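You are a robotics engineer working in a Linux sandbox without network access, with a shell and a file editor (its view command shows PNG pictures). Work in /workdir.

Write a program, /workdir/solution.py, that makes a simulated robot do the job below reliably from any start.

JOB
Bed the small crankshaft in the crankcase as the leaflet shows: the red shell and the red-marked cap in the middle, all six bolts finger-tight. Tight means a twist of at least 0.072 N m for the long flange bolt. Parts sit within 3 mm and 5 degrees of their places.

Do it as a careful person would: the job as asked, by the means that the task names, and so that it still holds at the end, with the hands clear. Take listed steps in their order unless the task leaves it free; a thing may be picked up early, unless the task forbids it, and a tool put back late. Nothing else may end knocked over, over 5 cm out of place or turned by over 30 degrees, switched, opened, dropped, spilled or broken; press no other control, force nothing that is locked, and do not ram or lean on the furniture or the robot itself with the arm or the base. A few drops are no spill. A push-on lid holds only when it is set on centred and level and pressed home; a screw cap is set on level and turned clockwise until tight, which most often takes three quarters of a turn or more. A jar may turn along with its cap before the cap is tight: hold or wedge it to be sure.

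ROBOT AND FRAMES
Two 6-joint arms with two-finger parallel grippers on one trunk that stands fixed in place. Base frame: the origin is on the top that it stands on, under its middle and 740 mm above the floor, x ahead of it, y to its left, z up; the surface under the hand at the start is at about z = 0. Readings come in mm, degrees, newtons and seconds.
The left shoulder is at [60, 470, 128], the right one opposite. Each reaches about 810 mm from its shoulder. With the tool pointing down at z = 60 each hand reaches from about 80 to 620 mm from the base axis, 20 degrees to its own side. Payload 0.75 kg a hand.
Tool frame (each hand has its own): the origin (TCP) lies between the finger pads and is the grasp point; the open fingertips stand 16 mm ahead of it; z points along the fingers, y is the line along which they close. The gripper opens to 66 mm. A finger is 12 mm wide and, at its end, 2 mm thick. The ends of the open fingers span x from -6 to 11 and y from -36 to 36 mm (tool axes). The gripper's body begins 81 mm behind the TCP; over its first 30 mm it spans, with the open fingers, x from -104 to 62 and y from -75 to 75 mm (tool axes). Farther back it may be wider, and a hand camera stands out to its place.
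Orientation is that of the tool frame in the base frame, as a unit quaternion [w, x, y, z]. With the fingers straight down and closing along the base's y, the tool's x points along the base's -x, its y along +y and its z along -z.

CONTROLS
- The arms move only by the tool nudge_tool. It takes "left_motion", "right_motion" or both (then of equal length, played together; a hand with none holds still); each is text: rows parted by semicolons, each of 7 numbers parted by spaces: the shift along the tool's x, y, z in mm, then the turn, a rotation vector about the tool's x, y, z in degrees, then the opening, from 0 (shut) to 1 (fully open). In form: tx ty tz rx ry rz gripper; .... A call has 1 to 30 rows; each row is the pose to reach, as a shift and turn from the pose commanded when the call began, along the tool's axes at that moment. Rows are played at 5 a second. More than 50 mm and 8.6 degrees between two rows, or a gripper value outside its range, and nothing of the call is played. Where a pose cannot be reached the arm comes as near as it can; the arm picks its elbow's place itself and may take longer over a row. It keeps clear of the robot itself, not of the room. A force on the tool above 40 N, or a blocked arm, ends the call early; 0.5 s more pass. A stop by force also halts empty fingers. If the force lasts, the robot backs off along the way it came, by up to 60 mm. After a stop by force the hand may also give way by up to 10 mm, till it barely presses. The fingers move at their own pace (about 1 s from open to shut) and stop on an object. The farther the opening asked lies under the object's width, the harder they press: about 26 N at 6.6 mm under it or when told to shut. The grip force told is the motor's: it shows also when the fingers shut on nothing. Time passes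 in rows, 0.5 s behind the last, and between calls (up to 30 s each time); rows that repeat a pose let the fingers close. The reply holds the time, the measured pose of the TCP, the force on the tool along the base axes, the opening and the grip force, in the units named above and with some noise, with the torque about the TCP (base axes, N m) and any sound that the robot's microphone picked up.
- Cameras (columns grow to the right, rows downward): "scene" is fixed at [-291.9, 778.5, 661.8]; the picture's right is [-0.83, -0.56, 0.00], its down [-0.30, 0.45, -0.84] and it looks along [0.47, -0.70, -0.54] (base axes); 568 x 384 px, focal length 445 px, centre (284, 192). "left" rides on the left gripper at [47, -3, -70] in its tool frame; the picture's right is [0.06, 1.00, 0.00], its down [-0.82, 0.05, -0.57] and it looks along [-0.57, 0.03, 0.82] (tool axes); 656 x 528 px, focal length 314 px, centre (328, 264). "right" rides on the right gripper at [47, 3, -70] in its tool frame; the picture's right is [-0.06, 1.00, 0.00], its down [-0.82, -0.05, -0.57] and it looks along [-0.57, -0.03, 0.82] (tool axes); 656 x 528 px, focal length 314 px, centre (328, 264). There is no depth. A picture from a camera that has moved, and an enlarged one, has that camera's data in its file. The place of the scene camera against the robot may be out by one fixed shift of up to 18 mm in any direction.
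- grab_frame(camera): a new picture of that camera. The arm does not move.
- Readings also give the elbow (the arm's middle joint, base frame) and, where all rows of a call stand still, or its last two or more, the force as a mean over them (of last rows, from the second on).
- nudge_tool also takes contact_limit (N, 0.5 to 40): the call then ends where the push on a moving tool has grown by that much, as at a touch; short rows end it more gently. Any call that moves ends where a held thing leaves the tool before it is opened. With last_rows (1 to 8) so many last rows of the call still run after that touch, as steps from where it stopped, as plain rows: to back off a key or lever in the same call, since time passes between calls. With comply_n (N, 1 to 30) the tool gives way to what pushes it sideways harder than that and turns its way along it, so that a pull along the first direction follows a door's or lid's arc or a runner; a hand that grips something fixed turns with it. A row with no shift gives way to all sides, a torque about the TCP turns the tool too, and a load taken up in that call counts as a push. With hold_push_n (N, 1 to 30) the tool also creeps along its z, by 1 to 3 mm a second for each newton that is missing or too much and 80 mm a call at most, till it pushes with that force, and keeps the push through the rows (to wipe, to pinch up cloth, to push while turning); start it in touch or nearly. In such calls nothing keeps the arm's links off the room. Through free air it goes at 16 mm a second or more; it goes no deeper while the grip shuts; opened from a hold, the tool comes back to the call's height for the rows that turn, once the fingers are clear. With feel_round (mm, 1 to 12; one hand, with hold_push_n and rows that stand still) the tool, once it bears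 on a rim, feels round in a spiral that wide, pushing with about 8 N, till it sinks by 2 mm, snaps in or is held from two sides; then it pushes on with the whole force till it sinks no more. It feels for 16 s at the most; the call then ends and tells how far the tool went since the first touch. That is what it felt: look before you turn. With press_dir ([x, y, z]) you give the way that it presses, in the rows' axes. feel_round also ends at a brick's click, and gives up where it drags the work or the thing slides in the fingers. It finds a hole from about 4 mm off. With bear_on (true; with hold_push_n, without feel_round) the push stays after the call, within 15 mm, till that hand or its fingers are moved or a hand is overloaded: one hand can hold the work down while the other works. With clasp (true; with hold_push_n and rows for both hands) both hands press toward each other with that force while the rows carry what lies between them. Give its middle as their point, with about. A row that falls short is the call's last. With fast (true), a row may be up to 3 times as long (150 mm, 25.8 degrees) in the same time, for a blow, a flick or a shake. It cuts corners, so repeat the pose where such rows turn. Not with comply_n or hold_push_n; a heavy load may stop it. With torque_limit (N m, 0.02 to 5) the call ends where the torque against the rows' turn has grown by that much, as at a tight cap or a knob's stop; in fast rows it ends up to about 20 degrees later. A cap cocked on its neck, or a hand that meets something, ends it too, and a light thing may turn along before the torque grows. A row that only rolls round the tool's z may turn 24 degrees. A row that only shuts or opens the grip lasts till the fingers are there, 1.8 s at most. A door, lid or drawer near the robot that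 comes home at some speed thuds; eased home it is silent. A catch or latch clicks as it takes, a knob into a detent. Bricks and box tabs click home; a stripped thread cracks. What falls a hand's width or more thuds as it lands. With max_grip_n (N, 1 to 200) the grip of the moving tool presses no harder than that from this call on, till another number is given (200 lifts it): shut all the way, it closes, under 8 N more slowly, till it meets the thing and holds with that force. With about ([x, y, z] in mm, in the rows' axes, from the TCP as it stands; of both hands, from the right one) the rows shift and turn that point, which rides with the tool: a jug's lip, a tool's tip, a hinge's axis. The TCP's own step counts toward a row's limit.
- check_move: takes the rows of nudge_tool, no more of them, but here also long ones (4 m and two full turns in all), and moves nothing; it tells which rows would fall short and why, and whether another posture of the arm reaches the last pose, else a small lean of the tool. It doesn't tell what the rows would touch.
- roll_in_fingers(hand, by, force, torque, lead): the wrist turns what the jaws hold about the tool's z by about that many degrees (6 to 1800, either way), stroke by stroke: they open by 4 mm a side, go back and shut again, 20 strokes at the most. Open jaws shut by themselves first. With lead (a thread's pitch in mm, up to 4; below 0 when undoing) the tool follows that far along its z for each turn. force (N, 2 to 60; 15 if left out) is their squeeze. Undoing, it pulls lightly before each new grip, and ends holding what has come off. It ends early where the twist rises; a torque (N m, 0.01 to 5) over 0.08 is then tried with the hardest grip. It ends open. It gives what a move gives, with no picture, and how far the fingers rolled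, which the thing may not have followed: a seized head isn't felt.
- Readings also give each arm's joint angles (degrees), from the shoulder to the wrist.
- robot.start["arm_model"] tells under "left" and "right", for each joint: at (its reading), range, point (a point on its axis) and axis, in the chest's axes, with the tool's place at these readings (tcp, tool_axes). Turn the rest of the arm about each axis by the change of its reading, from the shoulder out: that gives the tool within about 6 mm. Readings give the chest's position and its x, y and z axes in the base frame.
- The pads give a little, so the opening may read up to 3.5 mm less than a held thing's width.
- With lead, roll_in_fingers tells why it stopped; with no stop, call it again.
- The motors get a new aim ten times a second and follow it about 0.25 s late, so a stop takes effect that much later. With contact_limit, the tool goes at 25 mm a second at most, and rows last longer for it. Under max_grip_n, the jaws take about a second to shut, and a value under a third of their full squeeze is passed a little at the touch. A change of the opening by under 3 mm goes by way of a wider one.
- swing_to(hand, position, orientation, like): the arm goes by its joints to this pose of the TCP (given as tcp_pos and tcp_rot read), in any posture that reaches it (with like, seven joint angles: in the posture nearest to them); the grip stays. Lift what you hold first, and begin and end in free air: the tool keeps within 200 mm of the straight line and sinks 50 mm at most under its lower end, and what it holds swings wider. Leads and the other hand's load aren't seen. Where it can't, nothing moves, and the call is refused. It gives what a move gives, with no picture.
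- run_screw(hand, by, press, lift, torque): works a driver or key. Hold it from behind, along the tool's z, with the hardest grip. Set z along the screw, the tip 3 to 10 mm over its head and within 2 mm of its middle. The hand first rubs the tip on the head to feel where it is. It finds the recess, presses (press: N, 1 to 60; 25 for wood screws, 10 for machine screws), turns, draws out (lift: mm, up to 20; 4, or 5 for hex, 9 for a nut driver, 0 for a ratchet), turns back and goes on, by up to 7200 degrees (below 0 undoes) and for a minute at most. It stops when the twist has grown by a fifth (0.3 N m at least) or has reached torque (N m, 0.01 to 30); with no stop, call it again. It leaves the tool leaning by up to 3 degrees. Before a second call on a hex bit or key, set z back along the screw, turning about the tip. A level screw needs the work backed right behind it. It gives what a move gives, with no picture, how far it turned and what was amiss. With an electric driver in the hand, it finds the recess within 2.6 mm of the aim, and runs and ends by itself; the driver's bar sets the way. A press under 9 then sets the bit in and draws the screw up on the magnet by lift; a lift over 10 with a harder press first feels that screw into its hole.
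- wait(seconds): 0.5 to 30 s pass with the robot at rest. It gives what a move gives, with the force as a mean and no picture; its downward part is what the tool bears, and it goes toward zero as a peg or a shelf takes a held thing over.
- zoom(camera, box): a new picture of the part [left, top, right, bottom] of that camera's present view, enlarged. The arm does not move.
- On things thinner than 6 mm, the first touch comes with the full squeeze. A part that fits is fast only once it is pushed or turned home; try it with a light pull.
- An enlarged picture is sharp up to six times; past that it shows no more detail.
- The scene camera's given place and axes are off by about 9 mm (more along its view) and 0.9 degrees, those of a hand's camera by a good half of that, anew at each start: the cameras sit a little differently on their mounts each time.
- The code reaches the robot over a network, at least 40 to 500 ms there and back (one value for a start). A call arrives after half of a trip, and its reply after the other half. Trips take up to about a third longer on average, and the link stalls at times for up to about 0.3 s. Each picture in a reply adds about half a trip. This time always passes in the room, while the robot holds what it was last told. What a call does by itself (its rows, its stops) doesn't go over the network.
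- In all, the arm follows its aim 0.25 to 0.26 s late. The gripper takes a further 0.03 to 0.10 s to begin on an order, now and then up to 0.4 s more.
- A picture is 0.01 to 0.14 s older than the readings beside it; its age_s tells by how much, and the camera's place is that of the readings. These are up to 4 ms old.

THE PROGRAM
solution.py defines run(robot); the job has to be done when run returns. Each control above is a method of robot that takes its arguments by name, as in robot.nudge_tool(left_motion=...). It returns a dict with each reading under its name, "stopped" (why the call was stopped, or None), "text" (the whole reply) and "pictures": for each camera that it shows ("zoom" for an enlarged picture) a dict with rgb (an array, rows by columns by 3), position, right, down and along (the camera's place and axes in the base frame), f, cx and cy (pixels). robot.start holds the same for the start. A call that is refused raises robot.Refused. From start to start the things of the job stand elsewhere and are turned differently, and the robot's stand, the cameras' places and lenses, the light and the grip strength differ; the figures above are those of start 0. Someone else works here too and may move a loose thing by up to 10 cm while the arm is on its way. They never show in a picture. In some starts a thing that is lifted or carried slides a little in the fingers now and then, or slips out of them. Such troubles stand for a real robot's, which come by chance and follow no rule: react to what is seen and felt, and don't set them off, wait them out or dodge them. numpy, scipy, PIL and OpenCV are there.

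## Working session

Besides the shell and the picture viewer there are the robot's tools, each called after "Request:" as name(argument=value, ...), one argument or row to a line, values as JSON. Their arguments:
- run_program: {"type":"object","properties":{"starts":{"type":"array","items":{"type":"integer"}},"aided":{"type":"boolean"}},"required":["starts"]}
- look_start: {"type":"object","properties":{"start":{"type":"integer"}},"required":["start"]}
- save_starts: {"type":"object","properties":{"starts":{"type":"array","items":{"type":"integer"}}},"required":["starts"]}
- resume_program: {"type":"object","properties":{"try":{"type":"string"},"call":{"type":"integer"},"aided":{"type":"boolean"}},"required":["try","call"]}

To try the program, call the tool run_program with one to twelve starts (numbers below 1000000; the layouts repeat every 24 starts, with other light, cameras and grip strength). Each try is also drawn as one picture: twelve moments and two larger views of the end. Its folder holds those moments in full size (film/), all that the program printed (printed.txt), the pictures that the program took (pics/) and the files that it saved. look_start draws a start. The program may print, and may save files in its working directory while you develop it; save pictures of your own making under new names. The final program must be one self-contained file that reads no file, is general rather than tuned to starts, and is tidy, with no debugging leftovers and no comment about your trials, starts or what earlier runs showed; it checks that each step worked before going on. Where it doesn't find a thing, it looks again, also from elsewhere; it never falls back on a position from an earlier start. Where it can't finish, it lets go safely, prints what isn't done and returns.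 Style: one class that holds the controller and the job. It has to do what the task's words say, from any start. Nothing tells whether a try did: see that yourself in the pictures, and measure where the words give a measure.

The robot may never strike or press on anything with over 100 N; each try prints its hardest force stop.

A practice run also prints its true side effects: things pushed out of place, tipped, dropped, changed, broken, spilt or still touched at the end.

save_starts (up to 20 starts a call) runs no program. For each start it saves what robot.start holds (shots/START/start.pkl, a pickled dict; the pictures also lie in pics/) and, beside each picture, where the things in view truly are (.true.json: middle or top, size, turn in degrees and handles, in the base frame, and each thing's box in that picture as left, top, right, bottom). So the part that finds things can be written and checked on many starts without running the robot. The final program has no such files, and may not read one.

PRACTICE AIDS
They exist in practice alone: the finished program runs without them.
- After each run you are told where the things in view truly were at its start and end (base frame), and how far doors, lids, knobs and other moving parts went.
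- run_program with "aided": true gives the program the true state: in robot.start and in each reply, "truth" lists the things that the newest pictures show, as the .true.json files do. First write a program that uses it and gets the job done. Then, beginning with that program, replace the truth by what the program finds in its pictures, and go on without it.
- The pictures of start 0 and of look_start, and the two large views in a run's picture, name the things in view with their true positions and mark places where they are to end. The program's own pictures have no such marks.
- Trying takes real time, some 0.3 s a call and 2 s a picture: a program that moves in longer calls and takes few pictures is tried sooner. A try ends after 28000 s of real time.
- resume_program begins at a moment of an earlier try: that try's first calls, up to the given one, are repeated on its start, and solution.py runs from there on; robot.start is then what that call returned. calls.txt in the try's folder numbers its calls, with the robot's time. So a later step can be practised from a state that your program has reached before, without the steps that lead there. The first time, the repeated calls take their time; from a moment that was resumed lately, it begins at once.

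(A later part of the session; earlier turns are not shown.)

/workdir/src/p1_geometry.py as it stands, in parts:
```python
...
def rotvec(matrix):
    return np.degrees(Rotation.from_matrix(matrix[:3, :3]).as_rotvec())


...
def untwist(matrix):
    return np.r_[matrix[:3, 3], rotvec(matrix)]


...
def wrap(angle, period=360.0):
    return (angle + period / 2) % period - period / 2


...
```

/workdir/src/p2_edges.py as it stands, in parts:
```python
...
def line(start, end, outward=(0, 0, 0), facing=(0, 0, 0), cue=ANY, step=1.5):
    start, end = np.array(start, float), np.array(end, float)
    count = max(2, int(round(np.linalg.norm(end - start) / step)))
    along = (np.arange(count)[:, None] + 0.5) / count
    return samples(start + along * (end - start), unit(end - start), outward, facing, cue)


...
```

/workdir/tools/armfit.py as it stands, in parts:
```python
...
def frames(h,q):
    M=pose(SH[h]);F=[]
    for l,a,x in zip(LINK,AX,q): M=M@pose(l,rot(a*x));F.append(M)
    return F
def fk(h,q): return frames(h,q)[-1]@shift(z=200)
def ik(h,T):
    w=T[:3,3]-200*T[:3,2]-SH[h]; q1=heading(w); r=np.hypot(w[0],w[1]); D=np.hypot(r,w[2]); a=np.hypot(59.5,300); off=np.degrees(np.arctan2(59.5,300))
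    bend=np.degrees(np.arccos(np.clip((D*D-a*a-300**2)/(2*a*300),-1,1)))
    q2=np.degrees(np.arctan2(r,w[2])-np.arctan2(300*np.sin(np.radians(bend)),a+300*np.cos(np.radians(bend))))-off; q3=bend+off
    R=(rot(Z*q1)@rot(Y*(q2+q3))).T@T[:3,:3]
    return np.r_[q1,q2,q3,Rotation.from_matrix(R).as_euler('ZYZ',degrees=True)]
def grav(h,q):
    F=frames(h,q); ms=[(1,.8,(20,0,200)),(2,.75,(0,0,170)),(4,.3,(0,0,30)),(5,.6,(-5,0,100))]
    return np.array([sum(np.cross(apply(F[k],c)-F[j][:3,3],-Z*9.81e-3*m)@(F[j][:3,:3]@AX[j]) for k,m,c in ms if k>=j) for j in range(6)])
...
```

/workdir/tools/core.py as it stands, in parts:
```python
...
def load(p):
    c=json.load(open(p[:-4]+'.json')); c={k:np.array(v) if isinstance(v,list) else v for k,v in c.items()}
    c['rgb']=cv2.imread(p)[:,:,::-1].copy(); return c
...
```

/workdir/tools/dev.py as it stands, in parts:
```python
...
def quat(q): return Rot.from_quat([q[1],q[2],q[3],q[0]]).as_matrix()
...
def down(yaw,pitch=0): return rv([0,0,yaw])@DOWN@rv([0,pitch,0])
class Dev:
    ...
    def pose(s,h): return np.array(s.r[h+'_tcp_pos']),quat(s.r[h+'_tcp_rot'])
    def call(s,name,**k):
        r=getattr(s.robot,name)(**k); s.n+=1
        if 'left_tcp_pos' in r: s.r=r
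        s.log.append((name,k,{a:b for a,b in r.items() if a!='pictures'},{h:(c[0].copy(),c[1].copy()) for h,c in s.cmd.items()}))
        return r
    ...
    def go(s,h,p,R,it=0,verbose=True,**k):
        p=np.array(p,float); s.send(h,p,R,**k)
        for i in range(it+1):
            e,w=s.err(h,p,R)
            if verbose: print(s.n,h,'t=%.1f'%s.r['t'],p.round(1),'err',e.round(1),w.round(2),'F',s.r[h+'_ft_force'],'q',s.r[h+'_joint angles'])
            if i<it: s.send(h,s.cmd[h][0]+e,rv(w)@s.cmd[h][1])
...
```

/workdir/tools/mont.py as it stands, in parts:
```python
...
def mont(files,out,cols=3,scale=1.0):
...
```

View /workdir/view/a.png

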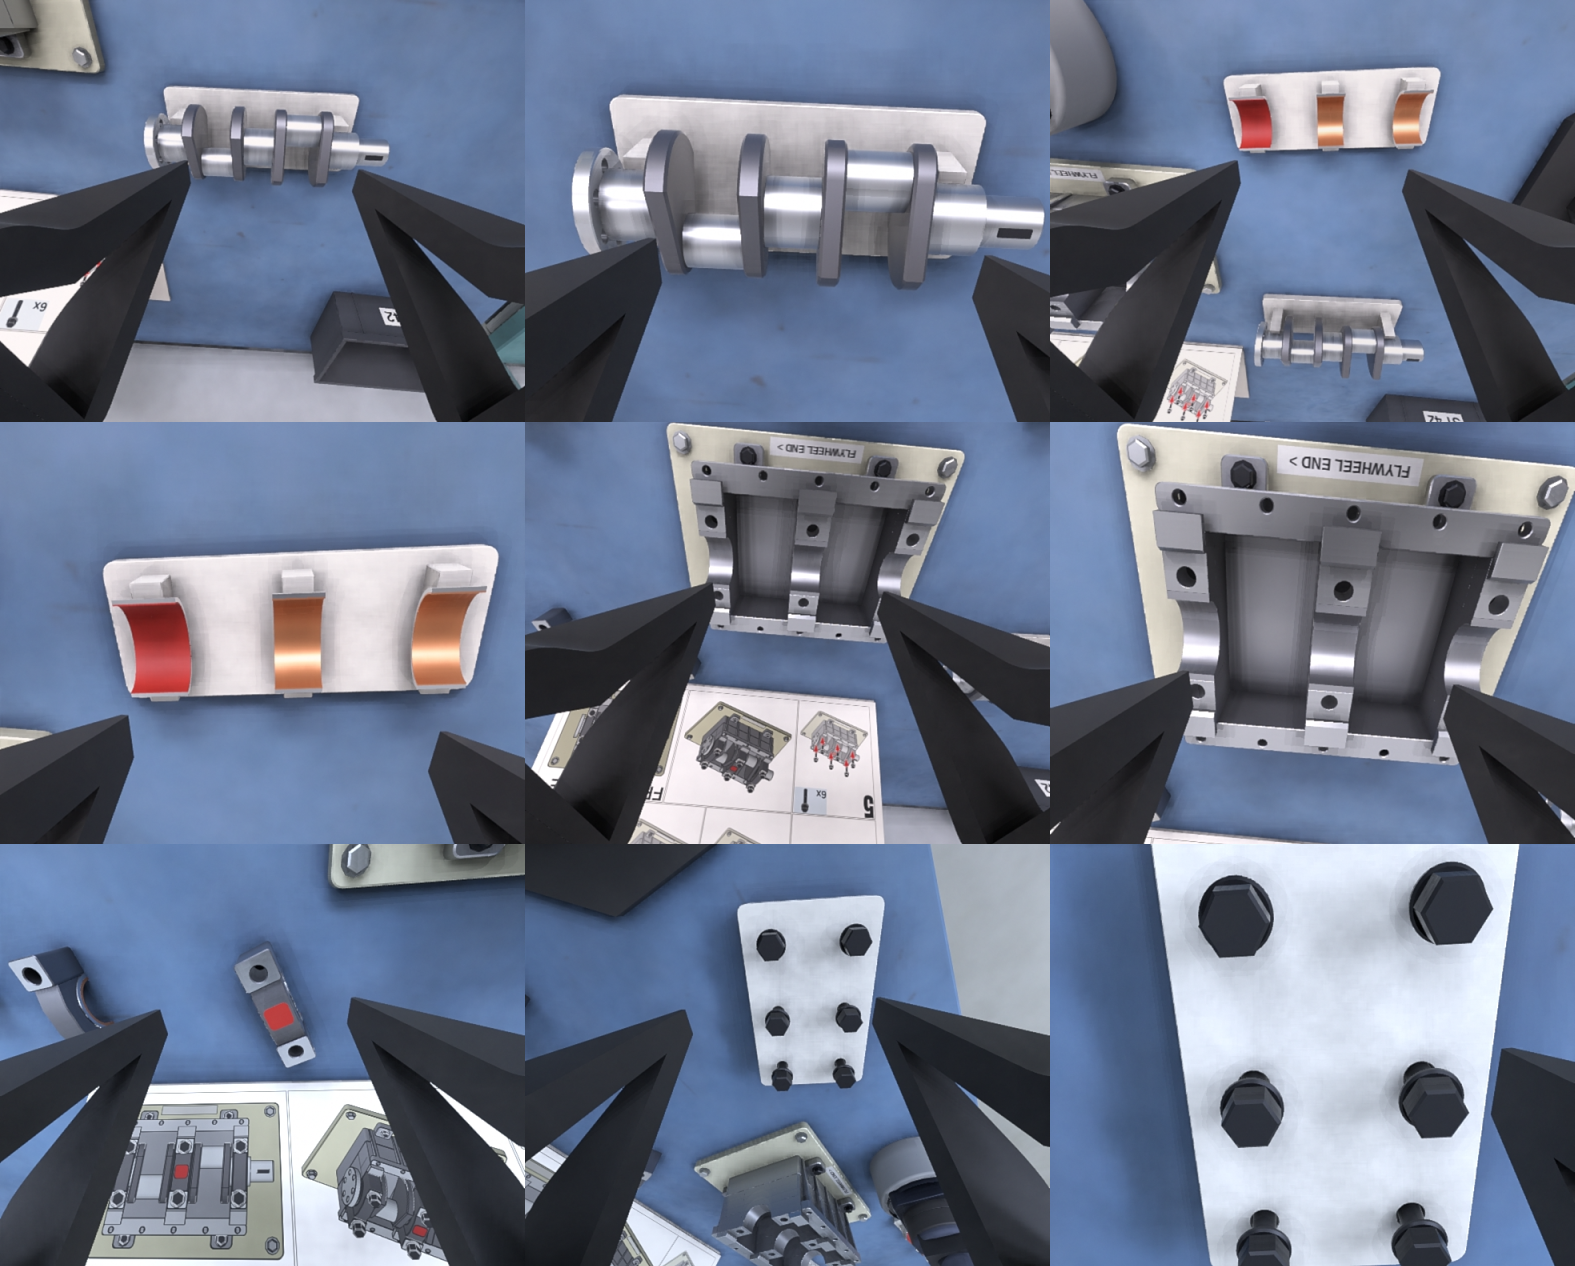

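```bash
cd /workdir && cat > /tmp/a.py <<'EOF'
import sys; sys.path.insert(0,'/workdir/tools')
from armfit import *
from dev import quat
def jac(h,q):
    F=frames(h,q); p=fk(h,q)[:3,3]
    return np.array([np.r_[np.cross(F[j][:3,:3]@AX[j],p-F[j][:3,3])/1000,F[j][:3,:3]@AX[j]] for j in range(6)]).T
for run in ('007_start7','009_start2','009_start7'):
  L=pickle.load(open(f'runs/{run}/log.pkl','rb'))
  for h in('left','right'):
    D=[];E=[];T=[];G=[];P=[]
    for name,k,r,cmd in L:
        if name=='nudge_tool' and h+'_motion' in k and 'reach' not in r['text']:
            Tr=pose(r[h+'_tcp_pos'],quat(r[h+'_tcp_rot'])); q=ik(h,Tr); j=np.delete(r[h+'_joint angles'],2)*([-1,1,1,-1,1,-1] if h=='left' else 1)
            D.append(wrap(j-q)); E.append(wrap(ik(h,pose(*cmd[h]))-q)); T.append(jac(h,q).T@np.r_[r[h+'_ft_force'],r[h+'_wrist_torque']]); G.append(grav(h,q)); P.append(untwist(inv(Tr)@fk(h,j)))
    D,E,T,G,P=map(np.array,(D,E,T,G,P))
    print(run,h,len(D),'j-q mean',D.mean(0),'sd',D.std(0),'pose',P.mean(0),P.std(0))
    for j in range(6):
        A=np.c_[T[:,j],G[:,j],np.ones(len(T))]; x=np.linalg.lstsq(A,E[:,j],rcond=None)[0]
        print('   j',j+1,'E=',x.round(3),'res',(A@x-E[:,j]).std().round(2),'sdE',E[:,j].std().round(2),'T rng',np.percentile(T[:,j],[5,95]),'G',np.percentile(G[:,j],[5,95]))
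print(L[3][2])
EOF
python3 /tmp/a.py; cat runs/009_start7/printed.txt | head -40; cat runs/007_start7/pics/$(ls runs/007_start7/pics | grep zoom.json | head -1)
```

```text
007_start7 left 40 j-q mean [-0.   -0.01  0.05  0.   -0.02  0.05] sd [0.03 0.06 0.09 0.05 0.08 0.05] pose [ 0.14 -0.04  0.22 -0.    0.04  0.05] [0.24 0.22 0.27 0.05 0.05 0.05]
   j 1 E= [ 3.55  0.   -0.41] res 3.02 sdE 3.24 T rng [-0.49  0.72] G [0. 0.]
   j 2 E= [ 0.91  0.07 -2.29] res 9.6 sdE 9.65 T rng [-1.44  1.73] G [2.05 8.78]
   j 3 E= [   0.6    33.81 -130.08] res 9.48 sdE 9.87 T rng [-3.65  3.65] G [3.73 3.92]
   j 4 E= [-2.63 31.41 -0.61] res 2.79 sdE 4.22 T rng [-0.31  0.23] G [-0.04  0.12]
   j 5 E= [-0.54 26.73  0.17] res 6.6 sdE 6.79 T rng [-3.32  2.61] G [-0.11  0.04]
   j 6 E= [   22.66 14239.07    -6.72] res 13.35 sdE 16.72 T rng [-0.11  0.11] G [-0.  0.]
007_start7 right 44 j-q mean [-0.01 -0.01  0.06  0.03 -0.03 -0.05] sd [0.03 0.06 0.07 0.06 0.08 0.06] pose [ 0.13 -0.01  0.29 -0.01  0.05 -0.04] [0.24 0.22 0.3  0.06 0.07 0.05]
   j 1 E= [-0.99  0.   -1.24] res 0.83 sdE 0.86 T rng [-0.36  0.35] G [0. 0.]
   j 2 E= [0.51 0.3  0.72] res 2.22 sdE 2.38 T rng [-1.22  1.78] G [2.13 8.43]
   j 3 E= [-0.38  1.02 -8.97] res 3.63 sdE 3.77 T rng [-3.79  3.88] G [3.78 3.95]
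   j 4 E= [ 1.3  10.82  1.78] res 0.89 sdE 0.94 T rng [-0.22  0.23] G [-0.02  0.06]
   j 5 E= [ 0.13 -6.69  2.98] res 2.1 sdE 2.13 T rng [-2.55  2.68] G [-0.11  0.06]
   j 6 E= [ -0.88 640.3    0.11] res 0.57 sdE 0.66 T rng [-0.13  0.11] G [-0. -0.]
009_start2 left 71 j-q mean [ 0.01 -0.01  0.07 -0.04 -0.07  0.09] sd [0.04 0.05 0.06 0.05 0.07 0.06] pose [0.07 0.05 0.25 0.02 0.04 0.06] [0.19 0.18 0.26 0.06 0.05 0.06]
   j 1 E= [-0.21  0.   -0.02] res 0.14 sdE 0.15 T rng [-0.39  0.41] G [0. 0.]
   j 2 E= [ 0.07 -0.14 -0.11] res 0.33 sdE 0.47 T rng [-0.66  1.54] G [2.74 7.71]
   j 3 E= [-0.14 -0.55  1.46] res 0.22 sdE 0.33 T rng [-2.61  2.81] G [3.57 3.88]
   j 4 E= [-0.26 18.05  0.51] res 0.16 sdE 0.18 T rng [-0.29  0.27] G [-0.03 -0.02]
   j 5 E= [-0.02  6.03  0.06] res 0.18 sdE 0.19 T rng [-1.63  1.55] G [-0.02 -0.01]
   j 6 E= [-1.58 88.74 -0.07] res 0.19 sdE 0.21 T rng [-0.1   0.09] G [0. 0.]
009_start2 right 36 j-q mean [-0.   -0.01  0.05  0.03 -0.04 -0.04] sd [0.04 0.04 0.07 0.05 0.07 0.05] pose [ 0.14 -0.05  0.2  -0.01  0.03 -0.04] [0.23 0.18 0.33 0.06 0.06 0.06]
   j 1 E= [-0.17  0.   -0.01] res 0.11 sdE 0.12 T rng [-0.4   0.49] G [0. 0.]
   j 2 E= [ 0.15 -0.17  0.13] res 0.38 sdE 0.44 T rng [-0.55  1.33] G [6.22 7.73]
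   j 3 E= [ -0.1    9.09 -35.35] res 0.31 sdE 0.4 T rng [-2.43  3.15] G [3.81 3.89]
   j 4 E= [-0.36  9.7  -0.28] res 0.14 sdE 0.16 T rng [-0.21  0.21] G [0.02 0.03]
   j 5 E= [-0.02 -3.18 -0.06] res 0.23 sdE 0.23 T rng [-2.    2.06] G [-0.02  0.  ]
   j 6 E= [  -1.87 -256.34   -0.19] res 0.18 sdE 0.23 T rng [-0.11  0.1 ] G [-0. -0.]
009_start7 left 71 j-q mean [ 0.01 -0.    0.06 -0.03 -0.07  0.07] sd [0.05 0.05 0.06 0.06 0.07 0.07] pose [0.05 0.05 0.27 0.01 0.03 0.05] [0.24 0.22 0.25 0.07 0.06 0.06]
   j 1 E= [-0.36  0.    0.01] res 0.17 sdE 0.19 T rng [-0.37  0.39] G [0. 0.]
   j 2 E= [ 0.23 -0.15 -0.07] res 0.38 sdE 0.52 T rng [-0.5   1.16] G [2.73 7.73]
   j 3 E= [-0.15 -0.3   0.6 ] res 0.22 sdE 0.33 T rng [-2.77  2.76] G [3.57 3.88]
   j 4 E= [-0.24 14.19  0.42] res 0.12 sdE 0.14 T rng [-0.31  0.23] G [-0.03 -0.02]
   j 5 E= [-0.02 14.35  0.19] res 0.18 sdE 0.21 T rng [-1.93  1.66] G [-0.02 -0.  ]
   j 6 E= [-1.97 52.51 -0.01] res 0.19 sdE 0.23 T rng [-0.12  0.12] G [0. 0.]
009_start7 right 36 j-q mean [-0.01 -0.    0.05  0.02 -0.03 -0.06] sd [0.03 0.05 0.07 0.05 0.07 0.06] pose [ 0.05 -0.08  0.25  0.01  0.03 -0.05] [0.31 0.18 0.33 0.06 0.06 0.06]
   j 1 E= [ 0.04  0.   -0.  ] res 0.12 sdE 0.12 T rng [-0.38  0.3 ] G [0. 0.]
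   j 2 E= [ 0.15 -0.12 -0.18] res 0.42 sdE 0.45 T rng [-0.83  1.49] G [6.2  7.73]
   j 3 E= [ -0.12   3.56 -14.22] res 0.26 sdE 0.39 T rng [-3.3   3.59] G [3.82 3.9 ]
   j 4 E= [-0.4  12.62 -0.39] res 0.19 sdE 0.2 T rng [-0.19  0.12] G [0.02 0.03]
   j 5 E= [-0.03  7.93  0.12] res 0.25 sdE 0.27 T rng [-2.37  2.49] G [-0.02  0.  ]
   j 6 E= [ -2.22 -86.77  -0.05] res 0.15 sdE 0.22 T rng [-0.1   0.11] G [-0. -0.]
{'stopped': None, 'text': 't: 8.0\nleft_tcp_pos: [149.7, 0.3, 126.2]\nleft_tcp_rot: [-0.002, 0.001, 1.0, 0.004]\nleft_ft_force: [-1.1, -1.4, 2.6]\nleft_wrist_torque: [0.05, -0.06, 0.02]\nleft_finger_gap: 66.1\nleft_grip_force: 0.2\nleft_joint angles: [79.1, 25.7, 0.0, 73.2, 0.1, 81.6, 79.0]\nleft_elbow: [95.9, 289.2, 372.4]\nright_tcp_pos: [202.4, -299.0, 250.1]\nright_tcp_rot: [0.003, -0.378, 0.926, -0.002]\nright_ft_force: [3.3, 2.0, 2.9]\nright_wrist_torque: [0.14, -0.02, -0.06]\nright_finger_gap: 66.0\nright_grip_force: 0.0\nright_joint angles: [50.6, -25.8, 0.0, 110.8, -0.4, 94.8, 6.1]\nright_elbow: [10.3, -530.7, 426.5]\nchest position: [0.0, 0.2, 127.8]\nchest axes: [[1.0, 0.0, 0.0], [0.0, 1.0, 0.0], [0.0, 0.0, 1.0]]', 't': 8.0, 'left_tcp_pos': [149.7, 0.3, 126.2], 'left_tcp_rot': [-0.002, 0.001, 1.0, 0.004], 'left_ft_force': [-1.1, -1.4, 2.6], 'left_wrist_torque': [0.05, -0.06, 0.02], 'left_finger_gap': 66.1, 'left_grip_force': 0.2, 'left_joint angles': [79.1, 25.7, 0.0, 73.2, 0.1, 81.6, 79.0], 'left_elbow': [95.9, 289.2, 372.4], 'right_tcp_pos': [202.4, -299.0, 250.1], 'right_tcp_rot': [0.003, -0.378, 0.926, -0.002], 'right_ft_force': [3.3, 2.0, 2.9], 'right_wrist_torque': [0.14, -0.02, -0.06], 'right_finger_gap': 66.0, 'right_grip_force': 0.0, 'right_joint angles': [50.6, -25.8, 0.0, 110.8, -0.4, 94.8, 6.1], 'right_elbow': [10.3, -530.7, 426.5], 'chest position':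 [0.0, 0.2, 127.8], 'chest axes': [[1.0, 0.0, 0.0], [0.0, 1.0, 0.0], [0.0, 0.0, 1.0]]}
swing 0.9000000000000004 [149.7   0.3 126.2]
left band [0.16 0.68 0.33 0.2  0.05 0.19] bias [-0.07  1.08  0.74 -0.04 -0.21 -0.06] rep [ 0.07  0.11 -0.29  0.03  0.29  0.18]
0 1 1 dt 1.5 mean [-0.11 -1.04  1.31 -0.4   0.03  0.06] sd [2.06 1.58 3.06 0.36 0.13 0.51]
1 8 1 dt 3.0 mean [-0.68 -0.12 -2.9   0.26 -0.03 -0.09] sd [2.3  0.91 0.92 0.13 0.09 0.22]
1.5 10 1 dt 3.4 mean [-0.75 -0.26  0.17 -0.09  0.03 -0.03] sd [1.37 0.36 1.9  0.24 0.05 0.2 ]
2.2 12 1 dt 3.8 mean [-0.65 -0.51  0.17 -0.03  0.    0.06] sd [0.77 0.65 1.03 0.   0.   0.1 ]
3 16 1 dt 4.6 mean [-1.32  0.08 -1.05  0.   -0.03 -0.14] sd [0.29 0.87 0.03 0.1  0.05 0.09]
1.5 6 2 dt 3.8 mean [-0.39  0.05 -1.17 -0.    0.12 -0.06] sd [1.06 0.76 0.56 0.05 0.   0.17]
2 8 2 dt 4.6 mean [-0.85 -0.22 -0.15  0.03  0.    0.  ] sd [0.38 0.82 0.51 0.13 0.   0.11]
swing 1.0 [ 50.9 220.7 119.8]
left band [0.33 0.53 0.55 0.16 0.05 0.24] bias [ 0.01  0.59  0.39 -0.02  0.2   0.05] rep [-0.16  0.08  0.01  0.12 -0.2  -0.2 ]
0 1 1 dt 1.6 mean [ 0.46  0.68  0.03  0.09  0.14 -0.08] sd [1.43 2.87 2.27 0.54 0.14 0.24]
1 8 1 dt 2.9 mean [-0.47 -0.47  0.18  0.2  -0.14 -0.12] sd [0.55 1.48 1.4  0.24 0.13 0.17]
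1.5 10 1 dt 3.4 mean [ 0.43 -0.27  0.21  0.2   0.03 -0.11] sd [0.3  0.8  0.2  0.1  0.08 0.05]
2.2 12 1 dt 3.8 mean [ 0.31  0.01 -0.01  0.23  0.03  0.  ] sd [0.19 0.43 0.16 0.12 0.08 0.17]
3 16 1 dt 4.6 mean [-0.19  0.26 -0.01  0.14  0.   -0.06] sd [0.27 0.15 0.26 0.11 0.13 0.22]
1.5 6 2 dt 3.8 mean [-0.17  0.08 -0.09  0.14  0.06 -0.14] sd [0.44 0.3  0.46 0.14 0.05 0.16]
2 8 2 dt 4.5 mean [ 0.28 -0.52  0.08  0.11  0.15 -0.2 ] sd [0.31 0.78 0.19 0.05 0.   0.1 ]
swing 0.9000000000000057 [151.1  -0.7 126.5]
right band [0.17 0.75 0.49 0.08 0.11 0.19] bias [ 0.02  1.08  0.64  0.06 -0.02 -0.02] rep [-0.05  0.13 -0.17  0.09  0.17  0.17]
0 1 1 dt 1.5 mean [-0.09 -0.84 -3.96 -0.37  0.05 -0.12] sd [1.76 1.53 2.88 0.43 0.09 0.22]
1 8 1 dt 3.0 mean [-0.16  0.69  2.82  0.2  -0.    0.03] sd [0.83 1.19 0.93 0.33 0.05 0.21]
1.5 10 1 dt 3.3 mean [-0.14  0.01 -0.59 -0.03 -0.   -0.03] sd [0.82 0.68 0.75 0.19 0.05 0.17]
2.2 12 1 dt 3.8 mean [0.43 0.32 0.36 0.03 0.06 0.11] sd [0.51 0.71 0.63 0.32 0.1  0.05]
3 16 1 dt 4.6 mean [-0.02  0.37  0.61 -0.    0.03  0.23] sd [0.45 0.43 0.41 0.17 0.06 0.05]
1.5 6 2 dt 3.8 mean [ 0.01  0.55 -0.23 -0.06  0.03  0.06] sd [0.32 0.91 0.74 0.18 0.06 0.05]
2 8 2 dt 4.5 mean [-0.94  0.37 -0.18 -0.06 -0.03  0.03] sd [0.71 1.05 0.71 0.18 0.08 0.12]
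{"position": [161.9, 331.3, 347.4], "right": [0.6635, 0.7482, -0.0002], "down": [0.6063, -0.5374, 0.5862], "along": [0.4385, -0.389, -0.8102], "f": 687.7, "cx": 328.0, "cy": 315.4, "age_s": 0.129}
```

```bash
cd /workdir && cat > solution.py <<'EOF'
import sys; sys.path.insert(0,'/workdir/tools')
from dev import *
import armfit as A
def run(robot):
    d=Dev(robot); rng=np.random.default_rng(1); out=[]
    d.go('left',[200,300,250],down(-45),verbose=False); d.go('right',[200,-300,250],down(45),verbose=False)
    def play(h,qs):
        T0=A.pose(*d.cmd[h]); rows=[np.r_[A.untwist(A.inv(T0)@A.fk(h,q)),1] for q in qs]; T=A.fk(h,qs[-1]); d.cmd[h]=(T[:3,3],T[:3,:3])
        d.call('nudge_tool',**{h+'_motion':'; '.join(' '.join('%.3f'%x for x in row) for row in rows)})
    sc=np.array([.35,1,.8,.3,.3,.3])
    for ip,(h,yaw,P) in enumerate((('left',0,[150,0,130.]),('left',0,[50,220,120.]),('right',0,[150,0,130.]))):
        R=down(yaw); P=np.array(P)
        d.go(h,P+[0,0,60],R,verbose=False)
        x,y,z,w=Rot.from_matrix(R).as_quat()
        d.call('swing_to',hand=h,position=list(P),orientation=[w,x,y,z]); d.cmd[h]=(P,R)
        q0=A.ik(h,A.pose(P,R)); out.append((ip,h,'s',q0,d.log[-1][2]))
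        for k in range(70):
            q=q0+rng.uniform(-1.5,1.5,6)*sc
            play(h,[q]); out.append((ip,h,'m',q,d.log[-1][2]))
            if k%7==6:
                for s in(.5,1,2,4,8,16): d.call('wait',seconds=s); out.append((ip,h,'w',q,d.log[-1][2]))
        d.go(h,P+[0,0,80],R,verbose=False)
        d.go(h,[200,300 if h=='left' else -300,250],down(0),verbose=False)
    pickle.dump(out,open('id.pkl','wb'))
EOF
```

```text
(no output)
```

Request:
run_program(
  starts=[7,2],
)

```text
start 7: the program ran to its end; ended at 1228 s after 404 calls; force stops 0; side effects: none; picture: runs/010_start7/film.png
truly, at the start (base frame, mm): small crankshaft middle [226.0, 350.0, 42.0], turned -65.0 degrees; copper bearing shell middle [20.0, 312.0, 21.0], turned -83.0 degrees; narrow main cap middle [155.0, -191.0, 14.0], turned -63.0 degrees; red bearing shell middle [33.0, 209.0, 21.0], turned -83.0 degrees; wide main cap middle [242.0, -173.0, 14.0], turned -128.0 degrees; copper bearing shell middle [27.0, 260.0, 21.0], turned -83.0 degrees; narrow main cap middle [332.0, -232.0, 14.0], turned -66.0 degrees; long flange bolt middle [10.0, -195.0, 29.0], turned -105.0 degrees; long flange bolt middle [55.0, -206.0, 29.0], turned -105.0 degrees; long flange bolt middle [-1.0, -239.0, 29.0], turned -105.0 degrees; long flange bolt middle [43.0, -251.0, 29.0], turned -105.0 degrees; long flange bolt middle [-13.0, -284.0, 29.0], turned -105.0 degrees; long flange bolt middle [31.0, -295.0, 29.0], turned -105.0 degrees; leaflet middle [446.0, 65.0, 133.0], turned -94.0 degrees; crankshaft holder middle [230.0, 341.0, 19.0], turned -65.0 degrees; long bolt holder middle [21.0, -245.0, 15.0], turned -105.0 degrees
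truly, at the end (base frame, mm): small crankshaft middle [226.0, 350.0, 42.0], turned -65.0 degrees; copper bearing shell middle [20.0, 312.0, 21.0], turned -83.0 degrees; narrow main cap middle [155.0, -191.0, 14.0], turned -63.0 degrees; red bearing shell middle [33.0, 209.0, 21.0], turned -83.0 degrees; wide main cap middle [242.0, -173.0, 14.0], turned -128.0 degrees; copper bearing shell middle [27.0, 260.0, 21.0], turned -83.0 degrees; narrow main cap middle [332.0, -232.0, 14.0], turned -66.0 degrees; long flange bolt middle [10.0, -195.0, 29.0], turned -105.0 degrees; long flange bolt middle [55.0, -206.0, 29.0], turned -105.0 degrees; long flange bolt middle [-1.0, -239.0, 29.0], turned -105.0 degrees; long flange bolt middle [43.0, -251.0, 29.0], turned -105.0 degrees; long flange bolt middle [-13.0, -284.0, 29.0], turned -105.0 degrees; long flange bolt middle [31.0, -295.0, 29.0], turned -105.0 degrees; crankshaft holder middle [230.0, 341.0, 19.0], turned -65.0 degrees; long bolt holder middle [21.0, -245.0, 15.0], turned -105.0 degrees; shell holder middle [27.0, 260.0, 12.0], turned -83.0 degrees

start 2: the program ran to its end; ended at 1404 s after 404 calls; force stops 0; side effects: none; picture: runs/010_start2/film.png
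truly, at the start (base frame, mm): small crankshaft middle [237.0, 268.0, 42.0], turned -117.0 degrees; copper bearing shell middle [80.0, 209.0, 21.0], turned -119.0 degrees; narrow main cap middle [167.0, -288.0, 14.0], turned -65.0 degrees; red bearing shell middle [30.0, 118.0, 21.0], turned -119.0 degrees; wide main cap middle [200.0, -190.0, 14.0], turned -75.0 degrees; copper bearing shell middle [55.0, 164.0, 21.0], turned -119.0 degrees; narrow main cap middle [255.0, -372.0, 14.0], turned -51.0 degrees; leaflet middle [398.0, -81.0, 133.0], turned -82.0 degrees; crankshaft holder middle [233.0, 260.0, 19.0], turned -117.0 degrees; long bolt holder middle [52.0, -265.0, 15.0], turned -76.0 degrees; grey bench bin middle [590.0, 450.0, 38.0], turned -94.0 degrees
truly, at the end (base frame, mm): small crankshaft middle [237.0, 268.0, 42.0], turned -117.0 degrees; copper bearing shell middle [80.0, 209.0, 21.0], turned -119.0 degrees; narrow main cap middle [167.0, -288.0, 14.0], turned -65.0 degrees; red bearing shell middle [30.0, 118.0, 21.0], turned -119.0 degrees; wide main cap middle [200.0, -190.0, 14.0], turned -75.0 degrees; copper bearing shell middle [55.0, 164.0, 21.0], turned -119.0 degrees; narrow main cap middle [255.0, -372.0, 14.0], turned -51.0 degrees; crankshaft holder middle [233.0, 260.0, 19.0], turned -117.0 degrees; long bolt holder middle [52.0, -265.0, 15.0], turned -76.0 degrees; shell holder middle [55.0, 164.0, 12.0], turned -119.0 degrees; leaflet middle [398.0, -81.0, 133.0], turned -82.0 degrees
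```

```bash
cd /workdir && cat > /tmp/b.py <<'EOF'
import sys; sys.path.insert(0,'/workdir/tools')
from armfit import *
from dev import quat
def fuse(h,r):
    Tr=pose(r[h+'_tcp_pos'],quat(r[h+'_tcp_rot'])); j=np.delete(r[h+'_joint angles'],2)*([-1,1,1,-1,1,-1] if h=='left' else 1)
    F=frames(h,j); p=fk(h,j)
    J=np.array([np.r_[np.radians(np.cross(F[k][:3,:3]@AX[k],p[:3,3]-F[k][:3,3])),F[k][:3,:3]@AX[k]] for k in range(6)]).T
    e=np.r_[Tr[:3,3]-p[:3,3],rotvec(Tr[:3,:3]@p[:3,:3].T)]; W=1/np.array([.08]*3+[.05]*3)
    return j+np.linalg.solve((J*W[:,None]).T@(J*W[:,None])+np.eye(6)/.03**2,(J*W[:,None]).T@(e*W))
if __name__=='__main__':
  try:
    import matplotlib; matplotlib.use('Agg'); import matplotlib.pyplot as plt
  except Exception as e: print(e); plt=None
  ims=[]
  for run in('010_start7','010_start2'):
    L=pickle.load(open(f'runs/{run}/id.pkl','rb'))
    for ip in range(3):
        R=[x for x in L if x[0]==ip]; Q=np.array([fuse(x[1],x[4]) for x in R]); C=np.array([x[3] for x in R]); t=np.array([x[4]['t'] for x in R]); kind=np.array([x[2] for x in R])
        m=np.where(kind=='m')[0]; 
        w=[i for i in range(len(R)-1) if kind[i]=='m' and kind[i+1]=='w']
        print(run,ip,'dt',np.median(np.diff(t)[m-1]),'final',(Q-C)[np.array(w)+6].mean(0),(Q-C)[np.array(w)+6].std(0))
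        if ip==0:
            for i in w[:2]: print(np.c_[t[i:i+7]-t[i],(Q-C)[i:i+7]])
        for j in range(6):
            im=np.full((260,260,3),255,np.uint8); s=[100,40,50,100,100,100][j]
            cv2.line(im,(130,0),(130,260),(200,200,200));cv2.line(im,(0,130),(260,130),(200,200,200))
            for g in(-1,-.5,.5,1): cv2.line(im,(0,int(130-g*s)),(260,int(130-g*s)),(230,230,230))
            for i in m: cv2.circle(im,(int(130+(C[i,j]-Q[i-1,j])*s),int(130-(C[i,j]-Q[i,j])*s)),2,(200,0,0),-1)
            ims.append(im)
  mont(ims,'view/a.png',6)
EOF
python3 /tmp/b.py
```

```text
No module named 'matplotlib'
010_start7 0 dt 0.7999999999999687 final [ 0.04  0.92  0.43 -0.13  0.    0.09] [0.13 0.14 0.25 0.11 0.2  0.13]
[[ 0.    0.34  0.78  0.72 -0.   -0.01  0.15]
 [ 1.1   0.28  0.77  0.7   0.   -0.01  0.14]
 [ 2.6   0.27  0.79  0.65 -0.   -0.01  0.13]
 [ 5.2   0.24  0.8   0.62 -0.02  0.02  0.13]
 [ 9.7   0.21  0.83  0.54 -0.03  0.03  0.12]
 [18.3   0.19  0.83  0.55 -0.09 -0.07  0.12]
 [34.8   0.13  0.83  0.54 -0.1  -0.08  0.03]]
[[ 0.   -0.42  0.69  0.22  0.04  0.01  0.04]
 [ 1.1  -0.41  0.7   0.22  0.03  0.    0.01]
 [ 2.6  -0.39  0.7   0.28  0.03 -0.04  0.02]
 [ 5.2  -0.39  0.68  0.34  0.03  0.    0.02]
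 [ 9.7  -0.36  0.74  0.34  0.04  0.   -0.  ]
 [18.2  -0.26  0.84  0.32 -0.02 -0.    0.02]
 [34.8  -0.19  0.97  0.32 -0.06 -0.01  0.02]]
010_start7 1 dt 0.7999999999999545 final [-0.08  0.32  0.6   0.02 -0.13 -0.03] [0.09 0.14 0.16 0.15 0.12 0.18]
010_start7 2 dt 0.75 final [-0.04  1.13  0.46  0.02  0.04 -0.  ] [0.1  0.26 0.14 0.1  0.15 0.13]
010_start2 0 dt 1.1999999999999886 final [ 0.01  0.89  0.43 -0.07  0.05  0.04] [0.14 0.33 0.41 0.11 0.26 0.16]
[[ 0.    0.37  0.59  0.83  0.01 -0.4   0.23]
 [ 1.5   0.35  0.57  0.87 -0.   -0.44  0.23]
 [ 3.5   0.34  0.59  0.89 -0.   -0.42  0.22]
 [ 6.5   0.31  0.58  0.94 -0.01 -0.47  0.22]
 [11.5   0.28  0.58  1.   -0.05 -0.51  0.24]
 [20.5   0.25  0.57  1.02 -0.1  -0.49  0.24]
 [37.4   0.17  0.62  1.01 -0.09 -0.46  0.22]]
[[ 0.   -0.22  0.34  0.73  0.05 -0.    0.28]
 [ 1.4  -0.22  0.46  0.69 -0.04  0.06  0.21]
 [ 3.3  -0.22  0.49  0.63 -0.04  0.08  0.21]
 [ 6.4  -0.21  0.53  0.59 -0.05  0.07  0.14]
 [11.4  -0.2   0.58  0.53 -0.05  0.08  0.15]
 [20.5  -0.2   0.67  0.48 -0.06  0.07  0.12]
 [37.4  -0.2   0.77  0.45 -0.06  0.1   0.01]]
010_start2 1 dt 1.2000000000000455 final [ 0.11  0.42  0.53 -0.05 -0.08  0.15] [0.18 0.29 0.17 0.12 0.18 0.16]
010_start2 2 dt 1.2000000000000455 final [-0.05  1.15  0.59  0.04 -0.19 -0.06] [0.07 0.26 0.22 0.09 0.15 0.1 ]
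```

View /workdir/view/a.png

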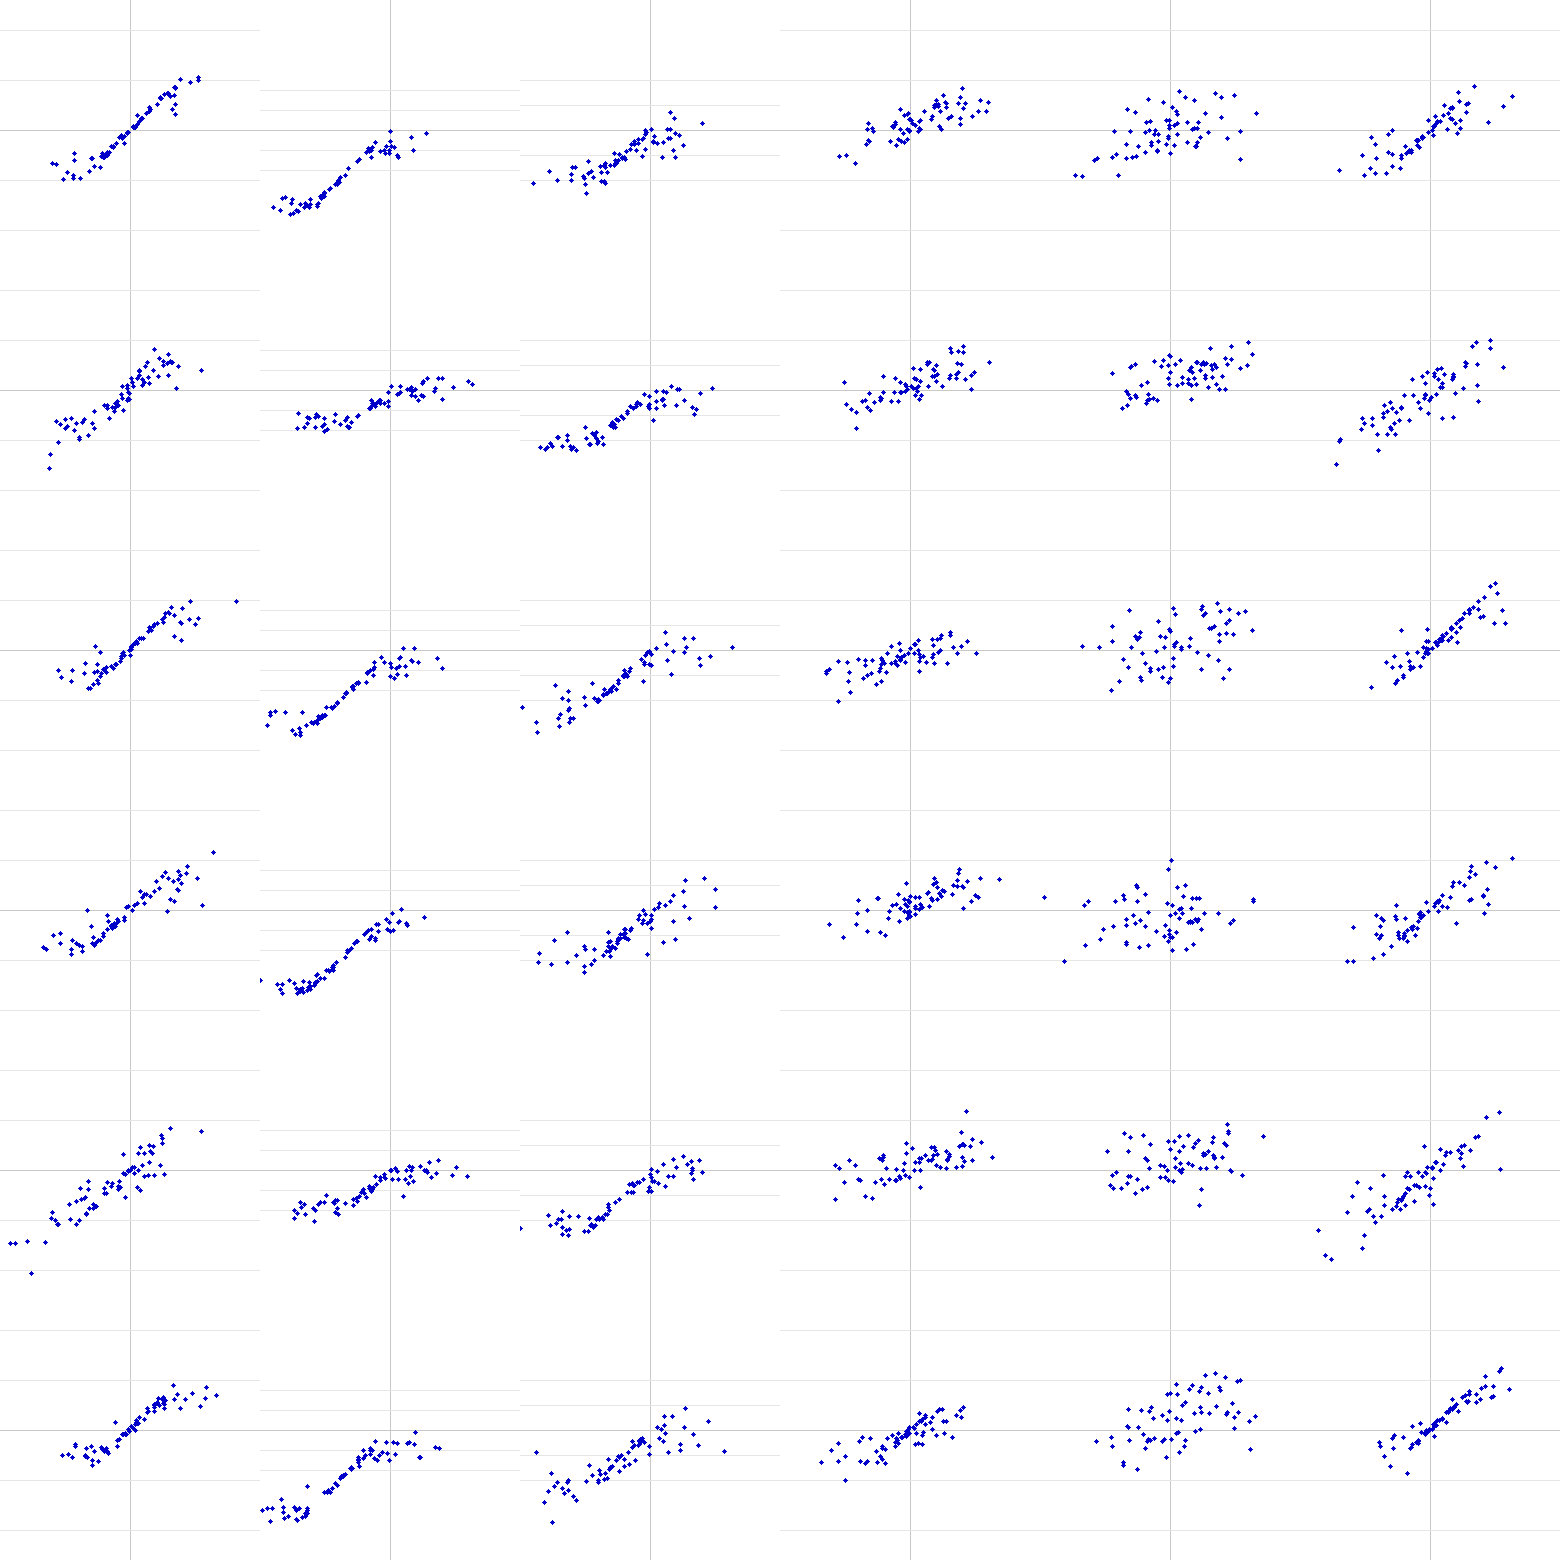

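```bash
cd /workdir && cp /tmp/b.py tools/fuse.py && cat > /tmp/c.py <<'EOF'
import sys; sys.path.insert(0,'/workdir/tools')
from fuse import *
for run in('010_start7','010_start2'):
    L=pickle.load(open(f'runs/{run}/id.pkl','rb'))
    for ip in range(3):
        R=[x for x in L if x[0]==ip]; Q=np.array([fuse(x[1],x[4]) for x in R]); C=np.array([x[3] for x in R]); kind=np.array([x[2] for x in R])
        m=np.where(kind=='m')[0]
        print(run,ip)
        for j in (3,4):
            A=np.c_[C[m]-C[m-1],C[m]-C[0],np.ones(len(m))]; y=(C-Q)[m,j]
            x=np.linalg.lstsq(A,y,rcond=None)[0]; print(' j',j+1,x,'res %.2f sd %.2f'%((A@x-y).std(),y.std()))
        if ip==0 and '7' in run:
            for i in m[:30]: print(C[i]-C[i-1],Q[i]-Q[i-1],C[i]-Q[i])
EOF
python3 /tmp/c.py
```

```text
010_start7 0
 j 4 [ 0.04  0.01  0.01  0.3   0.08  0.06 -0.1   0.02 -0.01  0.04 -0.08 -0.    0.08] res 0.08 sd 0.15
 j 5 [-0.03 -0.01  0.03  0.1   0.11  0.01  0.02  0.06  0.04 -0.12  0.25 -0.08 -0.01] res 0.17 sd 0.20
[ 0.01  1.35 -0.85  0.4  -0.17 -0.07] [ 0.01  1.01  0.17  0.11 -0.52 -0.  ] [-0.03 -0.09 -1.06  0.41  0.31 -0.23]
[ 0.33 -1.62  0.97 -0.83  0.4   0.1 ] [-0.02  0.01 -0.   -0.31  0.73 -0.02] [ 0.32 -1.72 -0.09 -0.1  -0.02 -0.1 ]
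[-0.52  1.14 -0.59  0.38 -0.56 -0.12] [ 0.02 -0.02 -0.01  0.02 -0.3   0.01] [-0.23 -0.56 -0.67  0.26 -0.28 -0.23]
[-0.13 -1.58  1.07 -0.16  0.32  0.52] [ 0.01 -0.22  0.4   0.01 -0.01  0.  ] [-0.37 -1.93  0.01  0.09  0.05  0.29]
[ 0.8   1.39 -0.5  -0.   -0.29 -0.01] [ 0.22 -0.08  0.1   0.   -0.22  0.31] [ 0.21 -0.46 -0.6   0.09 -0.02 -0.03]
[-0.47 -1.83  0.2   0.45  0.41 -0.05] [ 0.01 -0.24 -0.01  0.32  0.41 -0.01] [-0.27 -2.05 -0.39  0.22 -0.03 -0.07]
[-0.5   1.24 -0.39 -0.64  0.03 -0.06] [-0.43 -0.03 -0.07 -0.43 -0.02  0.03] [-0.34 -0.78 -0.72  0.    0.01 -0.15]
[ 0.58 -0.81  0.91  0.4  -0.12 -0.09] [ 0.03  0.02  0.55  0.39 -0.13 -0.01] [ 0.42 -1.65 -0.17  0.11  0.09 -0.11]
[-0.47  1.68 -0.38  0.25 -0.29  0.04] [ 0.08  0.3   0.02  0.14 -0.28  0.02] [-0.13 -0.28 -0.56  0.22  0.08 -0.08]
[ 0.05 -2.21  0.41  0.07  0.62 -0.3 ] [-0.04 -0.38  0.03  0.06  1.   -0.01] [-0.05 -2.11 -0.18  0.23 -0.3  -0.37]
[ 0.09 -0.22 -0.5  -0.13 -0.04 -0.17] [ 0.   -0.32 -0.08  0.1  -0.07 -0.25] [ 0.03 -2.02 -0.61  0.01 -0.26 -0.28]
[-0.06  1.9   0.38  0.22 -0.62  0.18] [-0.    0.46 -0.03  0.09 -0.41  0.07] [-0.02 -0.58 -0.2   0.14 -0.47 -0.17]
[ 0.71 -0.65 -0.52 -0.85  0.47  0.39] [ 0.17 -0.05 -0.25 -0.44  0.24  0.  ] [ 0.52 -1.18 -0.47 -0.27 -0.23  0.22]
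[-0.07  1.39  0.17  0.2   0.09 -0.64] [ 0.03  0.9  -0.08 -0.03 -0.14 -0.38] [ 0.42 -0.69 -0.22 -0.04 -0.01 -0.04]
[ 0.   -2.47  0.4  -0.07 -0.35  0.09] [-0.03 -1.57  0.32 -0.01 -0.52 -0.01] [ 0.22 -1.87 -0.24 -0.    0.18  0.09]
[-0.15  0.35 -1.03 -0.14 -0.1   0.09] [ 0.02 -0.03 -0.01 -0.2  -0.08  0.01] [ 0.05 -1.49 -1.27  0.06  0.16  0.17]
[-0.61  1.36 -0.04  0.65  0.35  0.01] [-0.07  0.38 -0.34  0.41  0.39  0.17] [-0.49 -0.51 -0.96  0.29  0.12  0.01]
[ 0.8  -0.    1.03 -0.35 -0.1  -0.21] [-0.01  0.    0.29  0.08 -0.2  -0.  ] [ 0.32 -0.52 -0.22 -0.13  0.22 -0.2 ]
[ 0.14 -1.17 -1.33 -0.24 -0.26  0.51] [ 0.2  -0.   -0.8  -0.35  0.11  0.21] [ 0.26 -1.68 -0.75 -0.01 -0.15  0.1 ]
[-0.31 -0.34  0.29  0.31  0.37 -0.28] [ 0.01 -0.08 -0.03  0.27  0.21  0.02] [-0.07 -1.94 -0.43  0.03  0.01 -0.2 ]
[-0.12  2.13  0.84 -0.05 -0.19 -0.08] [-0.02  0.84  0.06 -0.18 -0.03 -0.03] [-0.17 -0.65  0.35  0.16 -0.15 -0.26]
[-0.5  -1.91 -1.06 -0.05 -0.12  0.19] [-0.16 -0.97 -0.27  0.11 -0.11  0.01] [-0.5  -1.94 -0.72  0.1  -0.27 -0.08]
[0.91 1.71 1.22 0.4  0.26 0.31] [0.07 0.31 0.26 0.18 0.07 0.12] [ 0.34 -0.54  0.23  0.32 -0.09  0.11]
[-0.3  -0.82 -1.71 -0.24 -0.35 -0.71] [ 0.01  0.01 -0.74  0.09 -0.15 -0.21] [ 0.03 -1.37 -0.75 -0.01 -0.29 -0.39]
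[-0.19  0.85  0.52  0.25  0.28  0.01] [ 0.01  0.01  0.04 -0.01 -0.05 -0.13] [-0.18 -0.53 -0.26  0.25  0.04 -0.24]
[ 0.48 -1.15  0.    0.07 -0.36  0.53] [-0.01 -0.04  0.14  0.31 -0.15 -0.09] [ 0.32 -1.64 -0.41  0.01 -0.17  0.37]
[-0.82 -0.03 -0.15 -0.01  0.24  0.22] [-0.02 -0.01 -0.   -0.1   0.01  0.52] [-0.48 -1.66 -0.55  0.1   0.07  0.07]
[ 0.46  0.9   0.7  -0.48  0.   -0.03] [ 0.02 -0.01  0.41 -0.39  0.12  0.09] [-0.04 -0.75 -0.27  0.01 -0.05 -0.05]
[-0.45  0.88  0.57  0.05  0.22 -0.5 ] [-0.11  0.05  0.81 -0.04 -0.34 -0.2 ] [-0.46 -0.03 -0.56  0.19  0.28 -0.45]
[ 0.19 -1.45 -1.78  0.12  0.3  -0.09] [ 0.   -0.03 -1.27  0.13  0.66 -0.11] [-0.27 -1.45 -1.06  0.18 -0.08 -0.43]
010_start7 1
 j 4 [-0.02  0.04  0.02  0.21 -0.03 -0.07 -0.02 -0.04 -0.01  0.16 -0.06  0.04  0.08] res 0.10 sd 0.16
 j 5 [-0.04  0.05  0.02  0.14  0.08  0.06  0.13 -0.07 -0.03 -0.12  0.17 -0.03  0.15] res 0.12 sd 0.15
010_start7 2
 j 4 [-0.02  0.02 -0.03  0.23 -0.05  0.02  0.02 -0.05  0.03  0.02  0.   -0.04 -0.09] res 0.09 sd 0.13
 j 5 [-0.04  0.03  0.04  0.03  0.34  0.03  0.16 -0.03 -0.09 -0.07 -0.32  0.08  0.08] res 0.20 sd 0.23
010_start2 0
 j 4 [-0.04 -0.01 -0.02  0.22  0.02  0.    0.11 -0.01  0.02  0.15 -0.04  0.06  0.08] res 0.09 sd 0.15
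 j 5 [-0.01  0.04 -0.01 -0.12  0.03 -0.03  0.08 -0.    0.11  0.17  0.01 -0.06 -0.07] res 0.18 sd 0.20
010_start2 1
 j 4 [ 0.04 -0.04  0.02  0.24 -0.03  0.06 -0.13  0.05 -0.02 -0.01  0.12 -0.06  0.06] res 0.10 sd 0.15
 j 5 [ 0.06 -0.02  0.   -0.03  0.03  0.05 -0.05  0.07  0.05  0.02  0.19 -0.07  0.07] res 0.16 sd 0.18
010_start2 2
 j 4 [ 0.02  0.01  0.01  0.28 -0.08  0.   -0.   -0.03 -0.    0.13  0.18  0.02 -0.07] res 0.07 sd 0.16
 j 5 [ 0.03  0.08 -0.01 -0.01  0.   -0.01 -0.08 -0.1   0.07  0.04  0.34  0.09  0.1 ] res 0.20 sd 0.23
```

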